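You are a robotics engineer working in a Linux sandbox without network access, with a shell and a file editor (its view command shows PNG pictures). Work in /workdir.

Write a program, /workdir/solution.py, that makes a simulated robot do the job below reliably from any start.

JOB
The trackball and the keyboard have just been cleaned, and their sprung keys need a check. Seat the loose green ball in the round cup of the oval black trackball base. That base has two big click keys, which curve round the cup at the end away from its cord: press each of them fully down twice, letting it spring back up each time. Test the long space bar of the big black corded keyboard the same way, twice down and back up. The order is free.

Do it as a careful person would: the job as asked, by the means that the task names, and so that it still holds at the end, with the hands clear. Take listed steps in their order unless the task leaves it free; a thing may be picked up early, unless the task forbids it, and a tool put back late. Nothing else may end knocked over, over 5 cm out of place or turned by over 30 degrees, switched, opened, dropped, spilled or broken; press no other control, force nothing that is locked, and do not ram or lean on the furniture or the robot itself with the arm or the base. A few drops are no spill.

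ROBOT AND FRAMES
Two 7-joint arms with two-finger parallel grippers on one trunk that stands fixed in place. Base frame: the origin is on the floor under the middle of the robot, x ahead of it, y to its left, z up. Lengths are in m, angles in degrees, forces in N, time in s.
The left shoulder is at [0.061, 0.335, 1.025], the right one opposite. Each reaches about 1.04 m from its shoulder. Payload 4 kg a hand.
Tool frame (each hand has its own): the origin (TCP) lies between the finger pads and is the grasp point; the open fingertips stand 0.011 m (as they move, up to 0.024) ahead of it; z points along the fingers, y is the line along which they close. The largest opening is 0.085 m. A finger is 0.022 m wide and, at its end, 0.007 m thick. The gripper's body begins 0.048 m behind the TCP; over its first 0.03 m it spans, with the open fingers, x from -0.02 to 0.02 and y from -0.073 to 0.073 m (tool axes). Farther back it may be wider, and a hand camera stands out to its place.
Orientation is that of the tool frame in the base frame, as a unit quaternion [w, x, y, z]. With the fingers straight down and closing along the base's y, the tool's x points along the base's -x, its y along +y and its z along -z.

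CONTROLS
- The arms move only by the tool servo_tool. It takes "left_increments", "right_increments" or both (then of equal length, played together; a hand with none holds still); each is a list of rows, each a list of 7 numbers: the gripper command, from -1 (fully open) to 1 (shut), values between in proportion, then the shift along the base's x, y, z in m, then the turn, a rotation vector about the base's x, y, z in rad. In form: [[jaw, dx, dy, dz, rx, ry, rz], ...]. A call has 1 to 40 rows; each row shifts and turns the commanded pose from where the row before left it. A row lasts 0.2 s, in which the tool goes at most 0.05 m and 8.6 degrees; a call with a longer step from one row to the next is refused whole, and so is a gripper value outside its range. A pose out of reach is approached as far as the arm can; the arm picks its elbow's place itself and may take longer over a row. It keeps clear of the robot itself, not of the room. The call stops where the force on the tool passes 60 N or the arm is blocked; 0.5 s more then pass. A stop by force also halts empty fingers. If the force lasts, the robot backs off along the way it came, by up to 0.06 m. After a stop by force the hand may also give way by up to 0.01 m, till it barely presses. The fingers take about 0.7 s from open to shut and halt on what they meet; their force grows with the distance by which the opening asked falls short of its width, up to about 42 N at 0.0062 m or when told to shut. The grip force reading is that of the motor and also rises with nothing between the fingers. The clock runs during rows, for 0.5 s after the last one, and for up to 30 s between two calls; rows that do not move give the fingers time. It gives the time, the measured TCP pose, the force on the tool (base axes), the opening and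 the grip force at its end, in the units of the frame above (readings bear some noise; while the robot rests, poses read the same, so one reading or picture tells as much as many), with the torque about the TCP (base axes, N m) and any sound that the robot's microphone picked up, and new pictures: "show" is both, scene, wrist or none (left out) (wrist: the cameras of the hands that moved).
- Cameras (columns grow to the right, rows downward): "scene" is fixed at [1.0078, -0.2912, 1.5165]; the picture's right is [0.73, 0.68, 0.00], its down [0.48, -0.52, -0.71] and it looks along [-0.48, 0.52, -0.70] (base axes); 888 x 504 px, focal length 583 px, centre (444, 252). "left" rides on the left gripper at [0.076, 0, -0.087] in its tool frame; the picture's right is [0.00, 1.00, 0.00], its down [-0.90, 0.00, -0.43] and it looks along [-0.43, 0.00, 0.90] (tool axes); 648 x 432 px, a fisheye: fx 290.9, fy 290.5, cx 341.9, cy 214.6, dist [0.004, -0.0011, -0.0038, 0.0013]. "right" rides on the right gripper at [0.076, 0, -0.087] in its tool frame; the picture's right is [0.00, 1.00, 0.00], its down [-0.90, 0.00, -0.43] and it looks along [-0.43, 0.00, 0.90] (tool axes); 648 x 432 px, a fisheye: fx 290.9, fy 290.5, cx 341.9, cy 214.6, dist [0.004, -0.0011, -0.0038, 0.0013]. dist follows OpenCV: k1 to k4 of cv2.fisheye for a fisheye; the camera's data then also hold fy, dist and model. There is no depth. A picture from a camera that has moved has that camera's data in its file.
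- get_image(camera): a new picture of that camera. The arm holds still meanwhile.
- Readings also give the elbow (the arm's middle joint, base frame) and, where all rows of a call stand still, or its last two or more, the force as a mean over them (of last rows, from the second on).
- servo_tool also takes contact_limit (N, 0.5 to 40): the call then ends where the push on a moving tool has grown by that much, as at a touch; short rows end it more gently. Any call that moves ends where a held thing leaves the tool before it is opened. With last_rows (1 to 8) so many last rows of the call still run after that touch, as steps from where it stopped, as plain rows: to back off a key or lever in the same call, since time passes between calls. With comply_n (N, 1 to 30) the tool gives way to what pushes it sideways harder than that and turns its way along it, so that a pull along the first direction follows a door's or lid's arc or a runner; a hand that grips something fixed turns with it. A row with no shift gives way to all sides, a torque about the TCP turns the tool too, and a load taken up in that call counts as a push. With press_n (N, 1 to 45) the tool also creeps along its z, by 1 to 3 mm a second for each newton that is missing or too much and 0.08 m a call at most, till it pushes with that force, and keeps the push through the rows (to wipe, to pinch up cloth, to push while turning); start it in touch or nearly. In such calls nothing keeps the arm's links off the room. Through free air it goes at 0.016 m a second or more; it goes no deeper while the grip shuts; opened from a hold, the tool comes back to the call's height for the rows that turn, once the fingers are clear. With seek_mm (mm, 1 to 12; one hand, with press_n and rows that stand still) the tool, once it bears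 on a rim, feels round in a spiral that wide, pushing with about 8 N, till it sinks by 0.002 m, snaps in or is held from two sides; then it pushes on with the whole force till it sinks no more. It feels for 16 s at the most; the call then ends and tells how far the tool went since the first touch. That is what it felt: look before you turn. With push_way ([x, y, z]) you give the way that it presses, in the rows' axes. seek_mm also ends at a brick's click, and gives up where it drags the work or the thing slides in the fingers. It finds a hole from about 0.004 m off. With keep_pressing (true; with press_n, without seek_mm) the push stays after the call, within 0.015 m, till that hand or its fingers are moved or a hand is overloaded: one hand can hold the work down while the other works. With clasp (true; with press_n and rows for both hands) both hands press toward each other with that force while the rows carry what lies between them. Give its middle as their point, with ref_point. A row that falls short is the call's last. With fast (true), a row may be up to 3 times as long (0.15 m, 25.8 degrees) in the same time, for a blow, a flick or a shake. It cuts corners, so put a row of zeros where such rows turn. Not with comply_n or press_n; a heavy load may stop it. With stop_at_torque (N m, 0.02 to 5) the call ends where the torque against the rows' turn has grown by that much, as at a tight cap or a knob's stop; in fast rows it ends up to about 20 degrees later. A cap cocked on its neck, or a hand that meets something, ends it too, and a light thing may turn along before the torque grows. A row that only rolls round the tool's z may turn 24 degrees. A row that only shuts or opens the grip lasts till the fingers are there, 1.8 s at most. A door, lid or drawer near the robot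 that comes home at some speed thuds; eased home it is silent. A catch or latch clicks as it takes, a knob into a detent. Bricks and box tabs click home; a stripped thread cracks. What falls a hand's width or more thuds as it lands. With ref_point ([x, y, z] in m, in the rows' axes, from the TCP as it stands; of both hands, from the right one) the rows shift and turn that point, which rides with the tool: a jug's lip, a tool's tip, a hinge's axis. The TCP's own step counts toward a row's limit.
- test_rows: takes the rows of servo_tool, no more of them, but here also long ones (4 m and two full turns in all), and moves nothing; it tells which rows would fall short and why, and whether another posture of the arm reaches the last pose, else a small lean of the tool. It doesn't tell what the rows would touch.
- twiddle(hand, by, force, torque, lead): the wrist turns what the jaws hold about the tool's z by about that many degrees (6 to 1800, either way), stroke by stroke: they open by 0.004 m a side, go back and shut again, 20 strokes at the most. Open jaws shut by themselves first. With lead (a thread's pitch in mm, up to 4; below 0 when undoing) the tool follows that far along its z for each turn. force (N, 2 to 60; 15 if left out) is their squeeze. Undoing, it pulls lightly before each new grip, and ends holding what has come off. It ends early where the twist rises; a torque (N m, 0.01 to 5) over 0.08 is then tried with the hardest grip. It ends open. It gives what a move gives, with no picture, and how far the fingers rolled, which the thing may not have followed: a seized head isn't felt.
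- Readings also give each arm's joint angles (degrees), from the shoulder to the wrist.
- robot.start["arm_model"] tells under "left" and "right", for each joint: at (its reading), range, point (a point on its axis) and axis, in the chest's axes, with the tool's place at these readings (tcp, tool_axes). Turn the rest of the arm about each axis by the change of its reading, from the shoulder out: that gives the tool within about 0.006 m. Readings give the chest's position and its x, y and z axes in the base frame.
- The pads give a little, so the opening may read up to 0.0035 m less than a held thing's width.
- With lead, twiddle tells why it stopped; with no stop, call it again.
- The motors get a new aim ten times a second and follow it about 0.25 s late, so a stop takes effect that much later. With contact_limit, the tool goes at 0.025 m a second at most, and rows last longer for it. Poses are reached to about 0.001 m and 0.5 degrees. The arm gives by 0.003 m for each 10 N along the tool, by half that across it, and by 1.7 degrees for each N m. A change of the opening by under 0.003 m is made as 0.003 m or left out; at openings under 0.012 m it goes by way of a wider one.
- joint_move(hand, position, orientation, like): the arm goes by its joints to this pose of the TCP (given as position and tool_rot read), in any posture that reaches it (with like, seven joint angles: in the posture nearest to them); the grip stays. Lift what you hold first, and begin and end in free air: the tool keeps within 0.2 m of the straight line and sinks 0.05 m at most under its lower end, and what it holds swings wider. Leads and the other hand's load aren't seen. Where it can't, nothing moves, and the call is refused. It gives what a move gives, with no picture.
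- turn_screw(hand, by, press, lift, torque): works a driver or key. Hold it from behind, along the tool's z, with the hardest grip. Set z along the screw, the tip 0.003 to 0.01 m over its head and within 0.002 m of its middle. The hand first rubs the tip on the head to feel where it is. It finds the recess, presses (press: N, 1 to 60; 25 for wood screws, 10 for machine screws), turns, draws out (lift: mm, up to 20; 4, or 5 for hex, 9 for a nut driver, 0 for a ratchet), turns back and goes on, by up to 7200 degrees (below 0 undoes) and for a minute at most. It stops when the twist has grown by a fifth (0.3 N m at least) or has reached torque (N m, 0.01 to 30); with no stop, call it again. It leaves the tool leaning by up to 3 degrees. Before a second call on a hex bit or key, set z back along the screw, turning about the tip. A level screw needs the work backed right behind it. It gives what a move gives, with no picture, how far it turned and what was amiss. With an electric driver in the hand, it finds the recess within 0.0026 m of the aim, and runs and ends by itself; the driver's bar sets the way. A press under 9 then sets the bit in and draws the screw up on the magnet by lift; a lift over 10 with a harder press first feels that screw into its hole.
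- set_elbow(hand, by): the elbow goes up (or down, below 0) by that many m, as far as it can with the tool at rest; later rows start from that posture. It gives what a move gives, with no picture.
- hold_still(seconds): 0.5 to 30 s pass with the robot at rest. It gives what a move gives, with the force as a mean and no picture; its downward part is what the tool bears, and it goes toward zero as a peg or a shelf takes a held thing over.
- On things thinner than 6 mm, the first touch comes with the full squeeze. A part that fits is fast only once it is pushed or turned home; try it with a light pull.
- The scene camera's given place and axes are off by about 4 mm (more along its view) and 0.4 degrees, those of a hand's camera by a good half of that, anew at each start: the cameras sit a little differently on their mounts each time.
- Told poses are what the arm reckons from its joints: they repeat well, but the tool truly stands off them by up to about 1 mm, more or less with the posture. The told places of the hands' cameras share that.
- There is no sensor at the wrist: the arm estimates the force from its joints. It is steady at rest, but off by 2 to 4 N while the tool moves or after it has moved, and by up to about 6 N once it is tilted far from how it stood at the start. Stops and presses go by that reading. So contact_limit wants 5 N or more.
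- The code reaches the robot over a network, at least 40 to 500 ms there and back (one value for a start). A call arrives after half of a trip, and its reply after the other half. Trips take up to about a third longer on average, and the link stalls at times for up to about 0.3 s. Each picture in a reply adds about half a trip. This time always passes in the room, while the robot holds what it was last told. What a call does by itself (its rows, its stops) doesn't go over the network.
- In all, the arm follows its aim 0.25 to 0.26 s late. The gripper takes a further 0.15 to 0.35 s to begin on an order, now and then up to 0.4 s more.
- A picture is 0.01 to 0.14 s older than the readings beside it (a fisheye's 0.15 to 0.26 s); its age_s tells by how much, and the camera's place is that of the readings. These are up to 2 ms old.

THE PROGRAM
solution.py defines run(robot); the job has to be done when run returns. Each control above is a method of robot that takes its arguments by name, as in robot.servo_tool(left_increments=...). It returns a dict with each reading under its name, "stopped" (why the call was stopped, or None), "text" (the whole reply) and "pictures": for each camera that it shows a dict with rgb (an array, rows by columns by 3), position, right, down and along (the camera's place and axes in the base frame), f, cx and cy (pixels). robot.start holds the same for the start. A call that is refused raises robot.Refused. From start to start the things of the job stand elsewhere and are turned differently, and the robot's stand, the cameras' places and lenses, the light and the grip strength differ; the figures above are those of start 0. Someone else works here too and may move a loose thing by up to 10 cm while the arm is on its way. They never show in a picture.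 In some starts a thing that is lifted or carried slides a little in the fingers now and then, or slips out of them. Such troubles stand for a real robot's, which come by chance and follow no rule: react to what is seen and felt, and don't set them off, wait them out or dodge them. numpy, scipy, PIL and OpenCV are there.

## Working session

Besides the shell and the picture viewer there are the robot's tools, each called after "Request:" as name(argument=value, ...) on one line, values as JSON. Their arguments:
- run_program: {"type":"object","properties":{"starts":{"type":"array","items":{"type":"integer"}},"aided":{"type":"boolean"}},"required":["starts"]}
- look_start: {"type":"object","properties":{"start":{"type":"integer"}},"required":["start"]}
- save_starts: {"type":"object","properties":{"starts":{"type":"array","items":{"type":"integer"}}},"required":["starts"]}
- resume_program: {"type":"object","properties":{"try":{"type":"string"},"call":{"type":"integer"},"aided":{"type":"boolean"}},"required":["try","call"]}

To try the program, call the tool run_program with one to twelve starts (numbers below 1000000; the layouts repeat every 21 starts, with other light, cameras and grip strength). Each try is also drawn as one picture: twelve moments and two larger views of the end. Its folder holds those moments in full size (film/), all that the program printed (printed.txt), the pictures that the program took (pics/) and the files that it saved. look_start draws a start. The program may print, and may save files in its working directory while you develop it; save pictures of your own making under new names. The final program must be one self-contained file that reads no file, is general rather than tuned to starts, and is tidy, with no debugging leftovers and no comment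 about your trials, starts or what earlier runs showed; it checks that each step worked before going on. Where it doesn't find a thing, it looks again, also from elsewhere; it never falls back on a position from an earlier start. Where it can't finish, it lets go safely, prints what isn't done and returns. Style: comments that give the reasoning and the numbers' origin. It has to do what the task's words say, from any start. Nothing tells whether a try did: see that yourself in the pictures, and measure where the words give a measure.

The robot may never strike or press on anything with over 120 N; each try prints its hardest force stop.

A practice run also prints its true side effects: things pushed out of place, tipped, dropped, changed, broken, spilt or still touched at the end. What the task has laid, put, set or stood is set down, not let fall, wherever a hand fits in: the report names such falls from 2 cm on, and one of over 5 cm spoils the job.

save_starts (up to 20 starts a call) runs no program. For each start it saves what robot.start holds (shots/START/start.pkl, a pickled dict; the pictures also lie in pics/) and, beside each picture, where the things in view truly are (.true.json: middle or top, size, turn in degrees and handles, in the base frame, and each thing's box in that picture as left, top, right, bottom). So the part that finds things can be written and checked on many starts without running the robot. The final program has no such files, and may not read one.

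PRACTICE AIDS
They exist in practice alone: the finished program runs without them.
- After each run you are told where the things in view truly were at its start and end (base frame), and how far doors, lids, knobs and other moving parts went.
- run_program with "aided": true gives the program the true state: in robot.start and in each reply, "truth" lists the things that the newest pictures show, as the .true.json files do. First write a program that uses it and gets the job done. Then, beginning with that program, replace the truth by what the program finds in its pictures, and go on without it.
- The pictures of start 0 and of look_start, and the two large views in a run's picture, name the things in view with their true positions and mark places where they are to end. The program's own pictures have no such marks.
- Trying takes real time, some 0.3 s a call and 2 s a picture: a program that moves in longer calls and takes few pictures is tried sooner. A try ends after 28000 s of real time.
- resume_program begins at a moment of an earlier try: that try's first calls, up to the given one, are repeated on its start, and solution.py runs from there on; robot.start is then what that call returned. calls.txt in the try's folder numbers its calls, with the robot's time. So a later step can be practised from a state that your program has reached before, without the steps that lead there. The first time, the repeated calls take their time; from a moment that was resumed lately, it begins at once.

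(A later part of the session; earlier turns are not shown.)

```bash
cd /workdir && wc -l solution.py && sed -n 1,420p solution.py
```

```text
830 solution.py
"""Seat the trackball's ball and press its two click keys and the keyboard's space bar twice each.

Order: space bar, click keys, ball. The keyboard comes first because its lettering calibrates the hand
camera and touching the bar gives the desk's height; the ball comes last so that nothing disturbs it.
Lengths are in m and angles in rad. A pose is (x, y, z, yaw) in the base frame.
"""
import cv2
import numpy as np
from scipy import ndimage
from scipy.optimize import least_squares, minimize
from scipy.spatial import cKDTree
from scipy.spatial.transform import Rotation

UP = np.array([0.0, 0.0, 1.0])

# The robot, from its data sheet.
CAMERA_MOUNT = np.array([0.076, 0.0, -0.087])  # hand camera in the tool frame
SHUT_TIP = 0.024                               # the shut fingertips stand this far ahead of the TCP
FINGER_HALF_WIDTH, FINGER_THICKNESS = 0.011, 0.007
OPEN, SHUT, FULL_OPENING = -1.0, 1.0, 0.085
MAX_ROWS = 40                                  # of one call
TOUCH = 7.0                                    # N; clear of the force reading's 2 to 4 N error in motion

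# The things, by their measured dimensions. Heights count from the surface they stand on.
BALL_RADIUS = 0.0275
# Keyboard frame: origin in the middle of the space bar's top, x along the bar, y toward the back rows.
KEY_PITCH = 0.019
KEY_SLOPE = 0.056                              # the key tops rise by 3.2 degrees toward the back
LEGEND_SHIFT = 0.0014                          # the lettering sits this far behind a key's middle
SPACE_HEIGHT, SPACE_TRAVEL = 0.029, 0.004
KEYBOARD_LOW, KEYBOARD_HIGH = np.array([-0.135, -0.018]), np.array([0.303, 0.116])  # corners of the case
# Trackball frame: origin on the desk under the cup, x toward the cord.
CUP_RADIUS, RIM_HEIGHT, CUP_FLOOR = 0.029, 0.036, 0.011
RING_RADIUS, RING_HEIGHT = 0.0357, 0.031       # the seam between the cup's ring and the domed shell
OVAL_AXES, OVAL_SHIFT, OVAL_HEIGHT = (0.092, 0.064), 0.011, 0.014  # the shell's outer edge
CLICK_TRAVEL = 0.0012

USUAL_DESK = 0.75        # only the level on which the first search begins; the true one is measured
TRAVEL_HEIGHT = 0.11     # of the TCP over the desk between steps: the fingertips pass well over all three things


class Failed(Exception):
    """A step that could not be done or confirmed."""


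# ---------------------------------------------------------------------------------------------- geometry

def wrap(angle):
    return (angle + np.pi) % (2 * np.pi) - np.pi


def heading(angle):
    return np.array([np.cos(angle), np.sin(angle), 0.0])


def placed(points, pose):
    """Points of a thing's own frame, in the base frame."""
    return np.asarray(points, float) @ Rotation.from_euler("z", pose[3]).as_matrix().T + pose[:3]


def seen_from(pose, points):
    """Points of the base frame, in a thing's own frame."""
    return (np.asarray(points, float) - pose[:3]) @ Rotation.from_euler("z", pose[3]).as_matrix()


def peaks(score, spacing, least):
    """Rows and columns of the local maxima above `least`, best first."""
    rows, cols = np.nonzero((score == ndimage.maximum_filter(score, spacing)) & (score > least))
    order = np.argsort(-score[rows, cols])
    return rows[order], cols[order]


class View:
    """One picture with its camera's geometry (pinhole or OpenCV fisheye).

    `error` is the camera's mounting error in its own axes: a shift, then a rotation vector.
    """

    def __init__(self, picture, error=np.zeros(6)):
        self.picture = picture
        self.rgb = np.asarray(picture["rgb"], np.float32)
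        self.focal = np.array([picture["f"], picture.get("fy", picture["f"])], float)
        self.centre = np.array([picture["cx"], picture["cy"]], float)
        self.dist = picture["dist"] if picture.get("model") == "fisheye" else None
        self.correct(error)

    def correct(self, error):
        told = np.array([self.picture[k] for k in ("right", "down", "along")], float)
        self.position = np.array(self.picture["position"], float) + error[:3] @ told
        self.axes = Rotation.from_rotvec(error[3:]).as_matrix().T @ told

    def _stretch(self, angle):
        return 1 + sum(k * angle ** (2 * i + 2) for i, k in enumerate(self.dist))

    def project(self, points):
        local = (np.asarray(points, float) - self.position) @ self.axes.T
        side, depth = local[..., :2], local[..., 2:]
        if self.dist is None:
            return self.centre + self.focal * side / np.maximum(depth, 1e-3)
        radius = np.linalg.norm(side, axis=-1, keepdims=True) + 1e-12
        angle = np.arctan2(radius, depth)
        return self.centre + self.focal * side / radius * angle * self._stretch(angle)

    def rays(self, pixels):
        side = (np.asarray(pixels, float) - self.centre) / self.focal
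        radius = np.linalg.norm(side, axis=-1, keepdims=True) + 1e-12
        if self.dist is None:
            angle = np.arctan(radius)
        else:
            angle = radius / self._stretch(radius / self._stretch(radius))
        return np.concatenate([side / radius * np.sin(angle), np.cos(angle)], -1) @ self.axes

    def at_height(self, points, z):
        """Where the sight lines through these points pass the height z."""
        way = np.asarray(points, float) - self.position
        return self.position + way * (z - self.position[2]) / way[..., 2:]

    def aim(self, z):
        """Where the middle of the picture lies at the height z."""
        return self.at_height(self.position + self.axes[2], z)

    def from_above(self, middle, half, cell):
        """The picture as a map of the level square round `middle`: colours, places, and what is in view."""
        x, y = np.meshgrid(*[np.arange(-half, half, cell)] * 2)
        places = np.asarray(middle, float) + np.stack([x, y, np.zeros_like(x)], -1)
        pixels = self.project(places).astype(np.float32)
        flat = cv2.remap(self.rgb, pixels[..., 0], pixels[..., 1], cv2.INTER_LINEAR,
                         borderMode=cv2.BORDER_REPLICATE)
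        return flat, places, np.all((pixels > 3) & (pixels < np.array(self.rgb.shape[1::-1]) - 4), axis=-1)


# ------------------------------------------------------------------------------------ finding the keyboard

def legend_layout():
    """The lettering of a full-size ANSI keyboard (every key but the blank space bar) in its own frame."""
    def keys(first, count, step=1.0):
        return [first + step * i for i in range(count)]
    # Row -> middles of its keys, in key widths from the left edge; the space bar's is at 6.875.
    rows = {0: keys(0.625, 3, 1.25) + keys(10.625, 4, 1.25) + keys(15.75, 3) + [19.5, 21],
            0.5: [22],
            1: [1.125] + keys(2.75, 10) + [13.625, 16.75] + keys(19, 3),
            2: [0.875] + keys(2.25, 11) + [13.875] + keys(19, 3),
            2.5: [22],
            3: [0.75] + keys(2, 12) + [14.25] + keys(15.75, 3) + keys(19, 3),
            4: keys(0.5, 13) + [14] + keys(15.75, 3) + keys(19, 4),
            5.25: [0.5] + keys(2.5, 4) + keys(7, 4) + keys(11.5, 4) + keys(15.75, 3)}
    return np.array([[(x - 6.875) * KEY_PITCH, y * KEY_PITCH + LEGEND_SHIFT, y * KEY_PITCH * KEY_SLOPE]
                     for y, xs in rows.items() for x in xs])


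LEGENDS = legend_layout()
# Of the 103 legends. A laptop's keys, which lack the number pad and lie otherwise, match about half.
ENOUGH_LEGENDS = 76


def legend_spots(view, middle, half, cell):
    """White marks of a letter's size (about 6 mm) on a dark ground, as points on the level of `middle`."""
    flat, places, seen = view.from_above(middle, half, cell)
    white = flat.min(axis=2)
    mark, around = (cv2.GaussianBlur(white, (0, 0), size / cell) for size in (0.0028, 0.007))
    ground = ndimage.minimum_filter(mark, int(KEY_PITCH / cell))
    rows, cols = peaks((mark - around) * (seen & (mark > 1.6 * ground)), int(0.012 / cell) | 1, 4)
    return places[rows[:1500], cols[:1500]]


def fit_legends(view, spots, pose):
    """Pull the layout onto the spots. Gives the pose, the legends that found a spot, and their spots."""
    tree, level = cKDTree(spots[:, :2]), spots[0, 2]
    for tolerance in (0.007, 0.005, 0.004, 0.004):  # under half a key, so no legend takes its neighbour's
        gaps, nearest = tree.query(view.at_height(placed(LEGENDS, pose), level)[:, :2])
        legends, matches = LEGENDS[gaps < tolerance], spots[nearest[gaps < tolerance]]
        if len(legends) < 10:
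            break
        pose = least_squares(lambda p: 1000 * (view.at_height(placed(legends, p), level) - matches).ravel(),
                             pose, loss="soft_l1", x_scale=0.01).x
    return pose, legends, matches


def find_keyboard(view, middle, half):
    """The pose at which most legends match, searched round `middle`, and how many do."""
    best, most = None, 0
    spots = legend_spots(view, middle, half, 0.002)
    if len(spots) < 30:
        return best, most
    # Along the rows the spots repeat at 1, 2 and 3 pitches. The repeat's direction gives the yaw, and
    # its length, against the true pitch, how far the keys lie above or below the level of the map.
    pairs = cKDTree(spots).query_pairs(3.9 * KEY_PITCH, output_type="ndarray")
    gaps = (spots[pairs[:, 0]] - spots[pairs[:, 1]])[:, :2]
    tree = cKDTree(np.vstack([gaps, -gaps]))
    pitch, yaw = np.meshgrid(KEY_PITCH * np.exp(np.arange(-0.25, 0.25, 0.01)), np.radians(np.arange(0, 180, 0.5)))
    step = pitch[..., None] * np.stack([np.cos(yaw), np.sin(yaw)], -1)
    votes = sum(tree.query_ball_point(k * step, 0.002, return_length=True) for k in (1, 2, 3))
    votes = ndimage.gaussian_filter(votes.astype(float), 1.5, mode=("wrap", "nearest"))
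    for repeat in list(zip(*peaks(votes, 9, 15)))[:6]:
        z = view.position[2] + (middle[2] - view.position[2]) * KEY_PITCH / pitch[repeat]
        for turn in (yaw[repeat], yaw[repeat] - np.pi):
            # Each pairing of a spot with a legend votes for a place of the space bar, in 3 mm cells.
            origins = view.at_height(spots, z)[:, None] - placed(LEGENDS, np.array([0, 0, 0, turn]))
            origins = origins.reshape(-1, 3)[:, :2]
            corner = origins.min(axis=0)
            cells = ((origins - corner) / 0.003).astype(int)
            counts = np.zeros(cells.max(axis=0) + 1, np.float32)
            np.add.at(counts, tuple(cells.T), 1)
            for cell in list(zip(*peaks(cv2.GaussianBlur(counts, (0, 0), 1), 5, 1)))[:3]:
                guess = np.array([*(corner + 0.003 * (np.array(cell) + 0.5)), z - LEGENDS[:, 2].mean(), turn])
                pose, legends, _ = fit_legends(view, spots, guess)
                if len(legends) > most:
                    best, most = pose, len(legends)
    # A fit that is off by whole keys along the rows still matches two thirds, so try those shifts too.
    for shift in (-2, -1, 1, 2) if most else ():
        guess = np.array([*placed([shift * KEY_PITCH, 0, 0], best), best[3]])
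        pose, legends, _ = fit_legends(view, spots, guess)
        if len(legends) > most:
            best, most = pose, len(legends)
    return best, most


def calibrate(views, pose):
    """The keyboard's pose and the hand camera's mounting error, from views with the hand turned differently.

    The error turns with the hand and the keyboard does not, which tells the two apart.
    """
    sightings = []
    for view in views:
        spots = legend_spots(view, placed(LEGENDS.mean(axis=0), pose), 0.26, 0.0006)
        _, legends, matches = fit_legends(view, spots, pose)
        if len(legends) < 30:
            raise Failed("the keyboard's lettering is not where it was")
        sightings.append((view, legends, view.project(matches)))
    expected = np.array([0.0025] * 3 + [0.005] * 3)  # the size of the error that the data sheet gives

    def misfit(x):
        pixels = []
        for view, legends, seen in sightings:
            view.correct(x[4:])
            pixels.append((view.project(placed(legends, x[:4])) - seen).ravel())
        return np.concatenate(pixels + [3 * x[4:] / expected])
    x = least_squares(misfit, np.concatenate([pose, np.zeros(6)]), loss="soft_l1", x_scale=0.01).x
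    return x[:4], x[4:]


# ---------------------------------------------------------------------------------------- finding the ball

def greenness(rgb):
    """How far green exceeds red and blue, as a share of itself, so that the light level drops out."""
    smooth = cv2.GaussianBlur(rgb, (0, 0), 0.8)
    return (smooth[..., 1] - np.maximum(smooth[..., 0], smooth[..., 2])) / (smooth[..., 1] + 15)


def green_outlines(view):
    """The outlines of the green patches, each cut halfway between its own colour and its ground's."""
    green = greenness(view.rgb)
    seeds, _ = ndimage.label(green > 0.115)  # the ball's green is about 0.2; grey under a colour cast, below 0.1
    for label, box in enumerate(ndimage.find_objects(seeds), 1):
        box = tuple(slice(max(s.start - 8, 0), s.stop + 8) for s in box)
        seed, near = seeds[box] == label, green[box]
        if seed.sum() < 40 or np.percentile(near[seed], 75) < 0.14:
            continue
        patches, _ = ndimage.label(near > (np.median(near[seed]) + np.median(near[~seed])) / 2)
        patch = (patches == 1 + np.argmax(np.bincount(patches[seed], minlength=2)[1:])).astype(np.uint8)
        for outline in cv2.findContours(patch, cv2.RETR_EXTERNAL, cv2.CHAIN_APPROX_NONE)[0]:
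            yield outline[:, 0] + [box[1].start, box[0].start]


def find_balls(view):
    """Round green patches as (the ball's middle, judged by its size; share of the circle seen), roundest first."""
    found, pixel = [], 1 / view.focal[0]
    for outline in green_outlines(view):
        # The sight lines round a ball form a cone. Fingers and highlights bite into the outline, so of
        # many cones through three lines take the one that has most lines on it and few outside it.
        rays = view.rays(outline)
        picks = rays[np.random.default_rng(0).integers(len(rays), size=(300, 3))]
        axes = np.cross(picks[:, 1] - picks[:, 0], picks[:, 2] - picks[:, 0])
        axes *= np.sign(axes @ rays[0])[:, None] / (np.linalg.norm(axes, axis=1, keepdims=True) + 1e-12)
        halves = np.arccos(np.clip((axes * picks[:, 0]).sum(axis=1), -1, 1))[:, None]
        beyond = (np.arccos(np.clip(axes @ rays.T, -1, 1)) - halves) / (0.8 * pixel + 0.015 * halves)
        on = np.abs(beyond) < 1
        rim = rays[on[np.argmax((on.sum(axis=1) - (beyond > 2).sum(axis=1)) * (halves[:, 0] < 0.5))]]
        if len(rim) < 12:
            continue
        axis = np.linalg.lstsq(rim, np.ones(len(rim)), rcond=None)[0]
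        half = np.arccos(min(1.0, 1 / np.linalg.norm(axis)))
        roundness = len(rim) / (4 * np.sqrt(2) * max(half / pixel, 1))  # a whole circle has 4 sqrt(2) r pixels
        if half > 5 * pixel and roundness > 0.3:
            found.append((view.position + axis / np.linalg.norm(axis) * BALL_RADIUS / np.sin(half), roundness))
    return sorted(found, key=lambda f: -f[1])


def ball_on_desk(view, desk):
    """The ball's middle, if the view shows a green ball whose size fits one lying on or just over the desk."""
    for middle, roundness in find_balls(view):
        # The size gives the distance to about 15 % from afar; something may lie under the ball.
        lying = view.at_height(middle, desk + BALL_RADIUS)
        distance = np.linalg.norm(lying - view.position)
        if roundness > 0.6 and np.linalg.norm(middle - lying) < max(0.05, 0.15 * distance):
            raised = distance < 0.3 and middle[2] > lying[2] + 0.008
            return middle if raised else lying
    return None


# ------------------------------------------------------------------------------- finding the trackball base

def oval_radius(angle):
    """The distance from the cup's axis to the shell's edge in that direction."""
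    c, s = np.cos(angle) / OVAL_AXES[0], np.sin(angle) / OVAL_AXES[1]
    k, q = OVAL_SHIFT / OVAL_AXES[0], c * c + s * s
    return (k * c + np.sqrt(k * k * c * c + q * (1 - k * k))) / q


def shell_point(angle, share):
    """A point of the domed shell, `share` of the way from the ring to the edge."""
    radius = RING_RADIUS + share * (oval_radius(angle) - RING_RADIUS)
    z = RING_HEIGHT - (RING_HEIGHT - OVAL_HEIGHT) * share ** 1.7  # the power follows the dome's profile
    return np.stack(np.broadcast_arrays(radius * np.cos(angle), radius * np.sin(angle), z), -1)


def strokes(line):
    return np.stack([line[:-1], line[1:]], 1)


AROUND = np.linspace(0, 2 * np.pi, 61)
RIM = strokes(np.array([CUP_RADIUS * heading(a) + RIM_HEIGHT * UP for a in AROUND]))
RING, OVAL = strokes(shell_point(AROUND, 0.0)), strokes(shell_point(AROUND, 1.0))
# Three seams bound the two click keys: one to each side of the cup, one at the end away from the cord.
SEAMS = np.concatenate([strokes(shell_point(a, np.linspace(0.08, 0.95, 21))) for a in np.radians([90, 180, 270])])
BASE_LINES = np.concatenate([RIM, RING, OVAL, OVAL, SEAMS])  # the oval twice: other things are round too
SHELL = shell_point(*np.meshgrid(AROUND[::2], [0.2, 0.45, 0.7])).reshape(-1, 3)


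def edge_field(rgb):
    """Edge directions as doubled angles (two channels), whatever the edges' contrast: the base is black on dark."""
    smooth = cv2.GaussianBlur(np.log(rgb + 20), (0, 0), 0.8)
    gx, gy = (cv2.Sobel(smooth, cv2.CV_32F, *order) for order in ((1, 0), (0, 1)))
    parts = np.stack([gx * gx - gy * gy, 2 * gx * gy, gx * gx + gy * gy], -1).sum(axis=2)
    parts = cv2.GaussianBlur(parts, (0, 0), 1.0)
    field = parts[..., :2] / (parts[..., 2:] + np.percentile(parts[..., 2], 60) + 1e-9)  # grain stays weak
    return field - cv2.GaussianBlur(field, (0, 0), 8)  # so that a striped patch doesn't count as a line


def sample(image, pixels):
    return ndimage.map_coordinates(image, [pixels[..., 1], pixels[..., 0]], order=1)


def line_support(view, field, lines):
    """Toward 1 where the picture has edges along these strokes, about 0 on plain or mottled ground."""
    ends = view.project(lines)
    middle, way = ends.mean(axis=1), ends[:, 1] - ends[:, 0]
    twice = 2 * np.arctan2(way[:, 1], way[:, 0])
    return -np.mean(sample(field[..., 0], middle) * np.cos(twice) + sample(field[..., 1], middle) * np.sin(twice))


def find_base(view, middle, half):
    """The pose at which the base fits best, searched on the desk round `middle`, and how well it does."""
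    # First dark circles of the cup's size, then the whole outline at every yaw round each of them.
    cell = 0.002
    flat, places, seen = view.from_above(middle + RIM_HEIGHT * UP, half, cell)
    flat_field = edge_field(flat) * seen[..., None]
    y, x = np.mgrid[-22:23, -22:23] * cell
    band, twice = np.exp(-0.5 * ((np.hypot(x, y) - CUP_RADIUS) / cell) ** 2), 2 * np.arctan2(y, x)
    circles = sum(cv2.filter2D(flat_field[..., k], -1, band * wave(twice) / band.sum())
                  for k, wave in enumerate((np.cos, np.sin)))
    black = ((flat.max(axis=2) < 130) & (greenness(flat) < 0.1)).astype(np.float32)
    rows, cols = peaks(circles * (cv2.blur(black, (int(2 * RING_RADIUS / cell),) * 2) > 0.85), 9, 0.05)

    field, tone = edge_field(view.rgb), np.log(cv2.GaussianBlur(view.rgb.max(axis=2), (0, 0), 0.8) + 20)

    def fit(x):
        pose = np.array([x[0], x[1], middle[2], x[2]])
        shell = sample(tone, view.project(placed(SHELL, pose)))
        patchy = np.mean(np.abs(shell - np.median(shell)) > 0.45)  # more than the shading of a plain dome
        return line_support(view, field, placed(BASE_LINES, pose)) - patchy

    guesses = [max((np.array([*place[:2], yaw]) for yaw in np.radians(np.arange(0, 360, 8))), key=fit)
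               for place in places[rows[:25], cols[:25]]]
    best, most = None, 0.0
    for guess in sorted(guesses, key=fit)[-4:]:
        simplex = guess + np.vstack([np.zeros(3), np.diag([cell, cell, 0.06])])
        top = minimize(lambda x: -fit(x), guess, method="Nelder-Mead",
                       options={"initial_simplex": simplex, "xatol": 2e-4, "fatol": 1e-3})
        if -top.fun > most:
            best, most = np.array([top.x[0], top.x[1], middle[2], top.x[2]]), -top.fun
    return best, most


# ------------------------------------------------------------------------------------------------ the hands

def tool_axes(roll, lean):
    """The tool's orientation. Upright, its camera side faces the compass angle `roll`; then the fingers
    swing toward the level vector `lean` by that vector's length."""
    upright = Rotation.from_euler("z", roll).as_matrix() @ np.diag([1.0, -1.0, -1.0])
    return Rotation.from_rotvec(np.cross(lean, UP)).as_matrix() @ upright


class Hand:
    def __init__(self, robot, side):
        self.robot, self.side = robot, side
        self.jaw, self.camera_error = OPEN, np.zeros(6)
        model = robot.start["arm_model"][side]
        shoulder, elbow, wrist = (np.array(model["point"][joint]) for joint in (1, 3, 5))
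        self.shoulder = robot.start["chest position"] + shoulder @ np.array(robot.start["chest axes"])
        self.length = np.linalg.norm(model["tcp"] - wrist)
        # 95 % of the stretched arm leaves the elbow bent by over 30 degrees, where the arm still steers well.
        self.reach = 0.95 * (np.linalg.norm(elbow - shoulder) + np.linalg.norm(wrist - elbow))
        # The roll is kept unwrapped. Joint 7 is at zero with the camera facing away from the shoulder, so
        # rolls within 150 degrees of that, and all turns between them, stay inside its 175 degrees.
        self.roll = (self.bearing(robot.start[side + "_position"])
                     + np.radians(model["at"][6]) * np.sign(model["axis"][6][2]))
        self.read(robot.start)

    def read(self, reply):
        w, x, y, z = reply[self.side + "_tool_rot"]
        self.axes = Rotation.from_quat([x, y, z, w]).as_matrix()
        self.position = np.array(reply[self.side + "_position"], float)
        self.width = reply[self.side + "_width"]
        outward = self.axes[:, 2] * [1, 1, 0]
        self.lean = outward / max(np.linalg.norm(outward), 1e-9) * np.arccos(np.clip(-self.axes[2, 2], -1, 1))
        camera_side = Rotation.from_rotvec(np.cross(UP, self.lean)).apply(self.axes[:, 0])
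        self.roll += wrap(np.arctan2(camera_side[1], camera_side[0]) - self.roll)

    def bearing(self, point):
```

```bash
cd /workdir && sed -n 420,830p solution.py
```

```text
    def bearing(self, point):
        return np.arctan2(point[1] - self.shoulder[1], point[0] - self.shoulder[0])

    def roll_near(self, point, wanted):
        """The roll nearest to the compass angle `wanted` that joint 7 allows at that point."""
        return self.bearing(point) + np.clip(wrap(wanted - self.bearing(point)), *np.radians([-150, 150]))

    def pose_for(self, point, offset, roll, least=0):
        """The TCP's place and the lean that bring the tool's point `offset` to `point`.

        The tool leans outward by `least` degrees, or by as much more as the wrist needs to stay in reach.
        """
        for angle in np.radians(np.arange(least, 56)):  # farther over, the gripper's body would meet the desk
            lean = angle * heading(self.bearing(point))
            axes = tool_axes(roll, lean)
            place = point - axes @ offset
            if np.linalg.norm(place - self.length * axes[:, 2] - self.shoulder) < self.reach:
                return place, lean
        raise Failed(f"{np.round(point, 2)} is out of the {self.side} hand's reach")

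    def play(self, steps, **options):
        """Run rows of (shift, turn) with the present grip."""
        rows = [[float(v) for v in (self.jaw, *step)] for step in steps]
        reply = self.robot.servo_tool(**{self.side + "_increments": rows}, **options)
        self.read(reply)
        print("DBG", reply["time_s"], self.side[0], self.position.round(4), np.degrees([self.roll, np.linalg.norm(self.lean)]).round(), self.width, reply[self.side + "_force"], reply[self.side + "_joint angles"], (reply["stopped"] or "")[:90], reply.get("heard", ""))
        return reply

    def glide(self, place, roll=None, lean=None, speed=0.2, **options):
        """Go straight to a pose, at 40 degrees a second at most. Gives the reason if the robot stopped."""
        turn = 0.0 if roll is None else roll - self.roll
        swing = np.zeros(3) if lean is None else lean - self.lean
        shift = place - self.position
        count = 1 + int(max(np.linalg.norm(shift) / (0.2 * speed), np.degrees(abs(turn) + np.linalg.norm(swing)) / 8))
        path = [tool_axes(self.roll + turn * s, self.lean + swing * s) for s in np.linspace(0, 1, count + 1)]
        steps = [[*shift / count, *Rotation.from_matrix(b @ a.T).as_rotvec()] for a, b in zip(path, path[1:])]
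        for first in range(0, count, MAX_ROWS):
            stopped = self.play(steps[first:first + MAX_ROWS], **options)["stopped"]
            if stopped:
                return stopped
        return None

    def go(self, place, roll=None, lean=None, speed=0.2, within=0.004):
        """Go to a pose through free air and make sure of having arrived."""
        for _ in range(3):
            stopped = self.glide(place, roll, lean, speed)
            if stopped:
                raise Failed(f"the {self.side} hand was {stopped}")
            if np.linalg.norm(self.position - place) < within:
                return
        if np.linalg.norm(self.position - place) > within + 0.001:  # poses are reached to about 1 mm
            raise Failed(f"the {self.side} hand fell short of {np.round(place, 3)}")

    def rise_to(self, z):
        if self.position[2] < z - 0.01:
            self.go(np.array([*self.position[:2], z]), within=0.02)

    def grip(self, jaw):
        if jaw != self.jaw:
            self.jaw = jaw
            self.play([np.zeros(6)] * 2)

    def view(self):
        picture = self.robot.get_image(camera=self.side)["pictures"][self.side]
        DBG.append((picture, self.camera_error))
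        return View(picture, self.camera_error)

    def look_at(self, point, distance, roll=None, least=0):
        """A picture of the point from that distance, on a sight line that passes clear of the fingers."""
        roll = self.bearing(point) if roll is None else self.roll_near(point, roll)
        # The camera looks 25 degrees toward the fingers and sees their tips at 35; 17 is in the open.
        sight = np.array([-np.sin(np.radians(17)), 0, np.cos(np.radians(17))])
        place, lean = self.pose_for(point, CAMERA_MOUNT + distance * sight, roll, least)
        self.go(place, roll, lean, within=0.02)
        return self.view()

    def park(self):
        """Draw back to beside the own shoulder, high up: out of the other hand's way and the camera's view."""
        place = self.shoulder + [0.25, 0.15 * np.sign(self.shoulder[1]), 0.1]
        twist = np.clip(self.roll - self.bearing(self.position), *np.radians([-120, 120]))
        self.go(place, self.bearing(place) + twist, np.zeros(3), within=0.03)

    def sweep(self):
        """Pictures of the surroundings, taken at shoulder height from the half of the reach next to the robot."""
        self.rise_to(self.shoulder[2] + 0.05)
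        for angle in np.radians([0, -45, 35]) * np.sign(self.shoulder[1]):
            for radius, lean in ((0.42, 15), (0.5, 45)):
                place = self.shoulder + radius * heading(angle) + 0.05 * UP
                self.go(place, angle, np.radians(lean) * heading(angle), within=0.03)
                yield self.view()


# -------------------------------------------------------------------------------------------------- the job

class Job:
    def __init__(self, robot):
        self.robot = robot
        self.hands = [Hand(robot, side) for side in ("left", "right")]
        self.hand = None
        self.desk = self.keyboard = self.base = self.ball = None

    def scene(self):
        picture = self.robot.get_image(camera="scene")["pictures"]["scene"]
        DBG.append((picture, np.zeros(6)))
        return View(picture)

    def travel(self):
        self.hand.rise_to(self.desk + TRAVEL_HEIGHT)

    # ---- finding things

    def overviews(self):
        """Sets of pictures from ever more places: as the robot stands, with the arms aside, from each hand."""
        yield [View(picture) for picture in self.robot.start["pictures"].values()]
        for hand in self.hands:
            hand.park()
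        yield [self.scene()]
        for hand in self.hands:
            yield list(hand.sweep())
            hand.park()

    def survey(self):
        """Find the three things roughly, then take the hand that reaches them best and park the other."""
        views = []
        for more in self.overviews():
            views += more
            if self.keyboard is None:
                fits = [(view, *find_keyboard(view, view.aim(USUAL_DESK + SPACE_HEIGHT), 0.9)) for view in more]
                fits = [(np.linalg.norm(pose[:3] - view.position), pose) for view, pose, count in fits
                        if count >= ENOUGH_LEGENDS]
                if fits:
                    self.keyboard = min(fits, key=lambda f: f[0])[1]  # the nearest view measures best
                    self.desk = self.keyboard[2] - SPACE_HEIGHT
            if self.desk is not None:
                self.spot_trackball(views)
            if self.base is not None and self.ball is not None:
                break
        if self.desk is None:  # no keyboard in sight: the ball's size tells the desk's height as well
            balls = [(np.linalg.norm(middle - view.position), middle[2] - BALL_RADIUS)
                     for view in views for middle, roundness in find_balls(view) if roundness > 0.75]
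            if not balls:
                raise Failed("neither the keyboard nor the ball was found")
            self.desk = min(balls)[1]
            self.spot_trackball(views)
        things = [thing[:3] for thing in (self.keyboard, self.base, self.ball) if thing is not None]
        self.hand, spare = sorted(self.hands, key=lambda h: np.linalg.norm(things - h.shoulder, axis=1).max())
        spare.park()
        print("DBG survey", self.keyboard, self.base, self.ball)

    def spot_trackball(self, views):
        pose, fit = max((find_base(view, view.aim(self.desk), 0.9) for view in views if view.dist is None), key=lambda f: f[1])
        print("DBG base fit", fit)
        self.base = pose if fit > BASE_FIT else None
        balls = [(np.linalg.norm(ball - view.position), ball) for view in views
                 for ball in [ball_on_desk(view, self.desk)] if ball is not None]
        self.ball = min(balls, key=lambda b: b[0])[1] if balls else None

    def wide_views(self):
        """New pictures from ever more places, for a thing that is not where it was expected."""
        self.hand.rise_to(self.desk + 0.22)
        yield self.hand.view()
        yield self.scene()
        yield from self.hand.sweep()
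        self.hand.park()
        yield self.scene()

    def measure_keyboard(self):
        hand = self.hand
        if self.keyboard is None:
            raise Failed("the keyboard was not found")
        for view in self.looks_at(lambda: placed([0.06, 0.045, 0], self.keyboard), self.keyboard[3] + np.pi / 2):
            self.keyboard_seen = view
            pose, count = find_keyboard(view, self.keyboard[:3], 0.5)
            print("DBG kb", pose, count)
            if count >= ENOUGH_LEGENDS:
                break
        else:
            raise Failed("the keyboard was not found again from close by")
        # Two more views, half a turn apart; the hand ends with the one that twists its wrist less.
        letters = placed([0, 0.03, 0], pose)
        rolls = sorted((pose[3], pose[3] + np.pi), key=lambda r: -abs(wrap(r - hand.bearing(letters))))
        views = [view] + [hand.look_at(letters, 0.21, roll) for roll in rolls]
        self.keyboard, hand.camera_error = calibrate(views, pose)
        self.desk = self.keyboard[2] - SPACE_HEIGHT
        print("DBG cal", self.keyboard.round(4), hand.camera_error.round(4))
        return hand.roll_near(letters, rolls[1])

    def looks_at(self, point, roll):
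        for distance, turn in ((0.27, 0), (0.33, 0.4), (0.22, -0.4)):
            yield self.hand.look_at(point(), distance, roll + turn)

    def measure_base(self):
        if self.base is None:
            raise Failed("the trackball base was not found")
        self.travel()
        self.hand.grip(OPEN)
        for distance, turn in ((0.22, 0), (0.3, 0.5), (0.19, -0.5)):
            middle = np.array([*self.base[:2], self.desk])
            view = self.hand.look_at(middle + RING_HEIGHT * UP, distance, self.hand.bearing(middle) + turn, least=15)
            pose, fit = find_base(view, middle, 0.2)
            seams = line_support(view, edge_field(view.rgb), placed(SEAMS, pose)) if pose is not None else 0
            print("DBG base", pose, fit, seams)
            if fit > BASE_FIT and seams > BASE_FIT:
                self.base = pose
                return
        raise Failed("the trackball base was not found again from close by")

    # ---- keys

    def press_twice(self, top, roll, lean, travel):
        """Press the key that the shut fingers touch with the TCP at `top`. Gives the TCP's height at the bottom."""
        hand = self.hand
        hand.go(top + 0.04 * UP, roll, lean)
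        bottoms = []
        for _ in range(5):
            hand.go(top + 0.012 * UP, roll, lean, speed=0.08, within=0.0015)
            down, up = [0, 0, -0.0015, 0, 0, 0], [0, 0, 0.006, 0, 0, 0]
            count = int((0.012 + travel + 0.009) / 0.0015)
            reply = hand.play([down] * count + [up] * 2, contact_limit=TOUCH, last_rows=2)
            bottom = hand.position[2] - 0.012
            print("DBG press", reply["stopped"], reply.get("heard"), round(1000 * (bottom - top[2] + travel), 1))
            if "click" in reply.get("heard", ""):
                bottoms.append(bottom)
            if len(bottoms) == 2:
                hand.rise_to(top[2] + 0.04)
                return np.mean(bottoms)
        raise Failed("the key did not click twice")

    def test_space_bar(self):
        hand = self.hand
        roll = self.measure_keyboard()
        hand.grip(SHUT)
        # The shut fingers are 14 mm thick across the bar. Set 3 mm toward the free front edge, they may be
        # 7 mm off either way before they graze the next row of keys or lose the bar.
        top, lean = hand.pose_for(placed([0, -0.003, 0], self.keyboard), [0, 0, SHUT_TIP], roll)
        bottom = self.press_twice(top, roll, lean, SPACE_TRAVEL)
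        self.desk += bottom + SPACE_TRAVEL - top[2]
        print("DBG desk", self.desk)

    def test_click_keys(self):
        hand = self.hand
        self.measure_base()
        hand.grip(SHUT)
        for angle in np.radians([147, 213]):
            spot = placed(shell_point(angle, 0.42), self.base)
            roll = hand.bearing(spot)
            top, lean = hand.pose_for(spot, [-FINGER_HALF_WIDTH, 0, SHUT_TIP], roll, least=15)
            self.press_twice(top, roll, lean, CLICK_TRAVEL)

    # ---- the ball

    def locate_ball(self):
        """A close picture's measure of where the ball lies now."""
        if self.ball is not None:
            self.travel()
            ball = ball_on_desk(self.hand.look_at(self.ball, 0.24), self.desk)
            if ball is not None:
                return ball
        for view in self.wide_views():
            rough = ball_on_desk(view, self.desk)
            ball = None if rough is None else ball_on_desk(self.hand.look_at(rough, 0.24), self.desk)
            if ball is not None:
                return ball
        raise Failed("the ball was not found")

    def grasp_roll(self, ball):
        bearing = self.hand.bearing(ball)

        def merit(roll):
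            across = heading(roll + np.pi / 2)
            fingers = np.array([ball + side * 0.052 * across for side in (-1, 1)])
            return min(self.room(fingers).min(), 0.04) - 0.005 * abs(roll - bearing)
        return max(bearing + np.radians(np.arange(-90, 91, 5)), key=merit)

    def room(self, points):
        """The level distance from each point to the keyboard or the trackball base."""
        local = seen_from(self.base, points)
        room = np.hypot(local[:, 0], local[:, 1]) - oval_radius(np.arctan2(local[:, 1], local[:, 0]))
        if self.keyboard is not None:
            local = seen_from(self.keyboard, points)[:, :2]
            room = np.minimum(room, np.linalg.norm(local - np.clip(local, KEYBOARD_LOW, KEYBOARD_HIGH), axis=1))
        return room

    def pick_ball(self):
        hand = self.hand
        hand.grip(OPEN)
        self.ball = self.locate_ball()
        for _ in range(12):
            roll = self.grasp_roll(self.ball)
            place, lean = hand.pose_for(self.ball, HELD, roll)
            hand.go(place + 0.055 * UP, roll, lean, within=0.002)
            before, self.ball = self.ball, ball_on_desk(hand.view(), self.desk)
            print("DBG ball", before, self.ball)
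            if self.ball is None:
                self.ball = self.locate_ball()
            elif np.linalg.norm(self.ball - before) < 0.003:
                break
        else:
            raise Failed("the ball does not come to rest")
        place, lean = hand.pose_for(self.ball, HELD, roll)
        if hand.glide(place, roll, lean, speed=0.025, contact_limit=TOUCH) and hand.position[2] > place[2] + 0.003:
            return False
        hand.grip(SHUT)
        return self.holding()

    def holding(self):
        return self.hand.jaw == SHUT and abs(self.hand.width - 2 * BALL_RADIUS) < 0.005

    def held_at(self):
        """Where the ball sits in the tool frame, by the hand camera."""
        hand = self.hand
        for middle, _ in find_balls(hand.view()):
            offset = (middle - hand.position) @ hand.axes
            print("DBG held", offset.round(4))
            if np.linalg.norm(offset - HELD) < 0.02:
                return offset * [1, 0, 1]
        return HELD

    def route(self, start, goal):
        """Corners of the shortest way from start to goal that leads round the keyboard."""
        if self.keyboard is None:
            return []
        low, high = KEYBOARD_LOW - 0.045, KEYBOARD_HIGH + 0.045
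        ring = placed([[low[0], low[1], 0], [high[0], low[1], 0], [high[0], high[1], 0], [low[0], high[1], 0]],
                      self.keyboard)
        ways = [[]] + [[ring[(first + turn * i) % 4] for i in range(count)]
                       for first in range(4) for turn in (1, -1) for count in (1, 2, 3)]

        def cost(way):
            points = seen_from(self.keyboard, [start, *way, goal])[:, :2]
            track = np.concatenate([np.linspace(a, b, 50) for a, b in zip(points, points[1:])])
            crosses = np.all((track > KEYBOARD_LOW - 0.02) & (track < KEYBOARD_HIGH + 0.02), axis=1).sum()
            return crosses + np.linalg.norm(np.diff(points, axis=0), axis=1).sum()
        return min(ways, key=cost)

    def carry_to(self, point, roll, speed=0.08):
        """Bring the held ball to a point; False if it is lost on the way."""
        place, lean = self.hand.pose_for(point, HELD, roll)
        stopped = self.hand.glide(place, roll, lean, speed)
        if stopped and self.holding() and "left the" not in stopped:
            print("DBG stop", stopped)
        return not stopped and self.holding()

    def carry_ball(self):
        hand = self.hand
        seat = placed([0, 0, CUP_FLOOR + BALL_RADIUS], self.base)
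        low = max(self.desk + BALL_RADIUS, self.ball[2]) + 0.02
        high = self.desk + RIM_HEIGHT + BALL_RADIUS + 0.012
        corners = [self.ball] + self.route(self.ball, seat)
        back = (corners[-1] - seat) * [1, 1, 0]
        edge = seat + back * min(1, 0.12 / np.linalg.norm(back))
        if not self.carry_to(np.array([*self.ball[:2], low]), hand.roll, 0.04):
            return False
        stops = [[*c[:2], low] for c in corners[1:] + [edge]] + [[*c[:2], high] for c in (edge, seat)]
        return all(self.carry_to(np.array(stop), hand.bearing(stop)) for stop in stops)

    def lower_ball(self):
        hand = self.hand
        seat = placed([0, 0, CUP_FLOOR + BALL_RADIUS], self.base)
        roll = hand.bearing(seat)
        place, lean = hand.pose_for(seat, self.held_at(), roll)
        hand.glide(place + 0.025 * UP, roll, lean, speed=0.04)
        if self.holding():
            hand.play([[0, 0, -0.001, 0, 0, 0]] * 27 + [[0, 0, 0.001, 0, 0, 0]], contact_limit=TOUCH - 1, last_rows=1)
            print("DBG drop", hand.position[2] - place[2])
        hand.grip(1 - 2 * (2 * BALL_RADIUS + 0.012) / FULL_OPENING)

    def ball_seated(self):
        seat = placed([0, 0, CUP_FLOOR + BALL_RADIUS], self.base)
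        self.travel()
        self.hand.grip(OPEN)
        view = self.hand.look_at(seat, 0.2, least=15)
        for middle, _ in find_balls(view):
            print("DBG seated", middle - seat, view.at_height(middle, seat[2]) - seat)
            if np.linalg.norm(view.at_height(middle, seat[2]) - seat) < 0.008 and abs(middle[2] - seat[2]) < 0.02:
                return True
        return False

    def seat_ball(self):
        for _ in range(6):
            if self.pick_ball() and self.carry_ball():
                self.lower_ball()
                if self.ball_seated():
                    return
            else:
                print("DBG lost")
                for _ in range(4):
                    self.scene()
                    self.hand.view()
            self.hand.grip(OPEN)
            self.ball = None
        raise Failed("the ball did not end in the cup")


BASE_FIT = 0.22
HELD = np.array([0, 0, 0.008])
DBG = []


def run(robot):
    job = Job(robot)
    job.survey()
    for name, step in (("space bar", job.test_space_bar), ("click keys", job.test_click_keys), ("ball", job.seat_ball)):
        try:
            step()
            print("done:", name)
        except (Failed, robot.Refused) as trouble:
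            print(f"NOT DONE: {name}: {trouble}")
    job.travel()
    import pickle
    pickle.dump(DBG, open("pics.pkl", "wb"))
```

```bash
cd /workdir && ls dev runs shots | head -120; cat dev/vis.py | head -50
```

```text
dev:
a.png
b.png
base.py
base2.py
m0.png
m12.png
m18.png
m6.png
mont.py
p_ball.py
p_base.py
p_head.py
p_kb.py
summ.py
t1.py
t2.py
t3.py
t4.py
t5.py
t6.py
t7.py
t8.py
vis.py

runs:
003_start6
004_start2
005_start0
005_start1
005_start3
005_start4
005_start6
005_start8

shots:
0
1
10
11
12
13
14
15
16
17
18
19
2
20
21
22
23
24
25
26
27
28
29
3
30
31
32
33
34
35
36
37
38
39
4
5
6
7
8
9
import numpy as np, cv2, pickle, json
np.set_printoptions(precision=4,suppress=True,linewidth=200)
def project(c,P):
    d=np.asarray(P,float)-c['position']
    x,y,z=d@c['right'],d@c['down'],d@c['along']
    if c.get('model')=='fisheye':
        r=np.hypot(x,y)+1e-12; t=np.arctan2(r,z); k=c['dist']
        s=t*(1+k[0]*t**2+k[1]*t**4+k[2]*t**6+k[3]*t**8)/r
        return np.stack([c['cx']+c['f']*x*s,c['cy']+c['fy']*y*s],-1)
    return np.stack([c['cx']+c['f']*x/z,c['cy']+c['f']*y/z],-1)
def ray(c,uv):
    uv=np.asarray(uv,float)
    x=(uv[...,0]-c['cx'])/c['f']; y=(uv[...,1]-c['cy'])/c.get('fy',c['f'])
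    if c.get('model')=='fisheye':
        r=np.hypot(x,y)+1e-12; t=r.copy(); k=c['dist']
        for _ in range(5): t=r/(1+k[0]*t**2+k[1]*t**4+k[2]*t**6+k[3]*t**8)
        x,y,z=x/r*np.sin(t),y/r*np.sin(t),np.cos(t)
    else: z=np.ones_like(x)
    d=x[...,None]*c['right']+y[...,None]*c['down']+z[...,None]*c['along']
    return d/np.linalg.norm(d,axis=-1,keepdims=True)
def rect(c,o,ex,ey,w,h,res):
    u=(np.arange(int(w/res))-int(w/res)/2)*res; v=(np.arange(int(h/res))-int(h/res)/2)*res
    P=np.asarray(o)+u[None,:,None]*np.asarray(ex)-v[:,None,None]*np.asarray(ey)
    uv=project(c,P).astype(np.float32)
    return cv2.remap(c['rgb'],uv[...,0],uv[...,1],cv2.INTER_CUBIC)
def load(s):
    d=pickle.load(open(f'/workdir/shots/{s}/start.pkl','rb')); T={}
    for c in ['scene','left','right']:
        for t in json.load(open(f'/workdir/shots/{s}/pics/000_{c}.true.json'))['things']: T.setdefault(t['name'],t)
    return d,T
```

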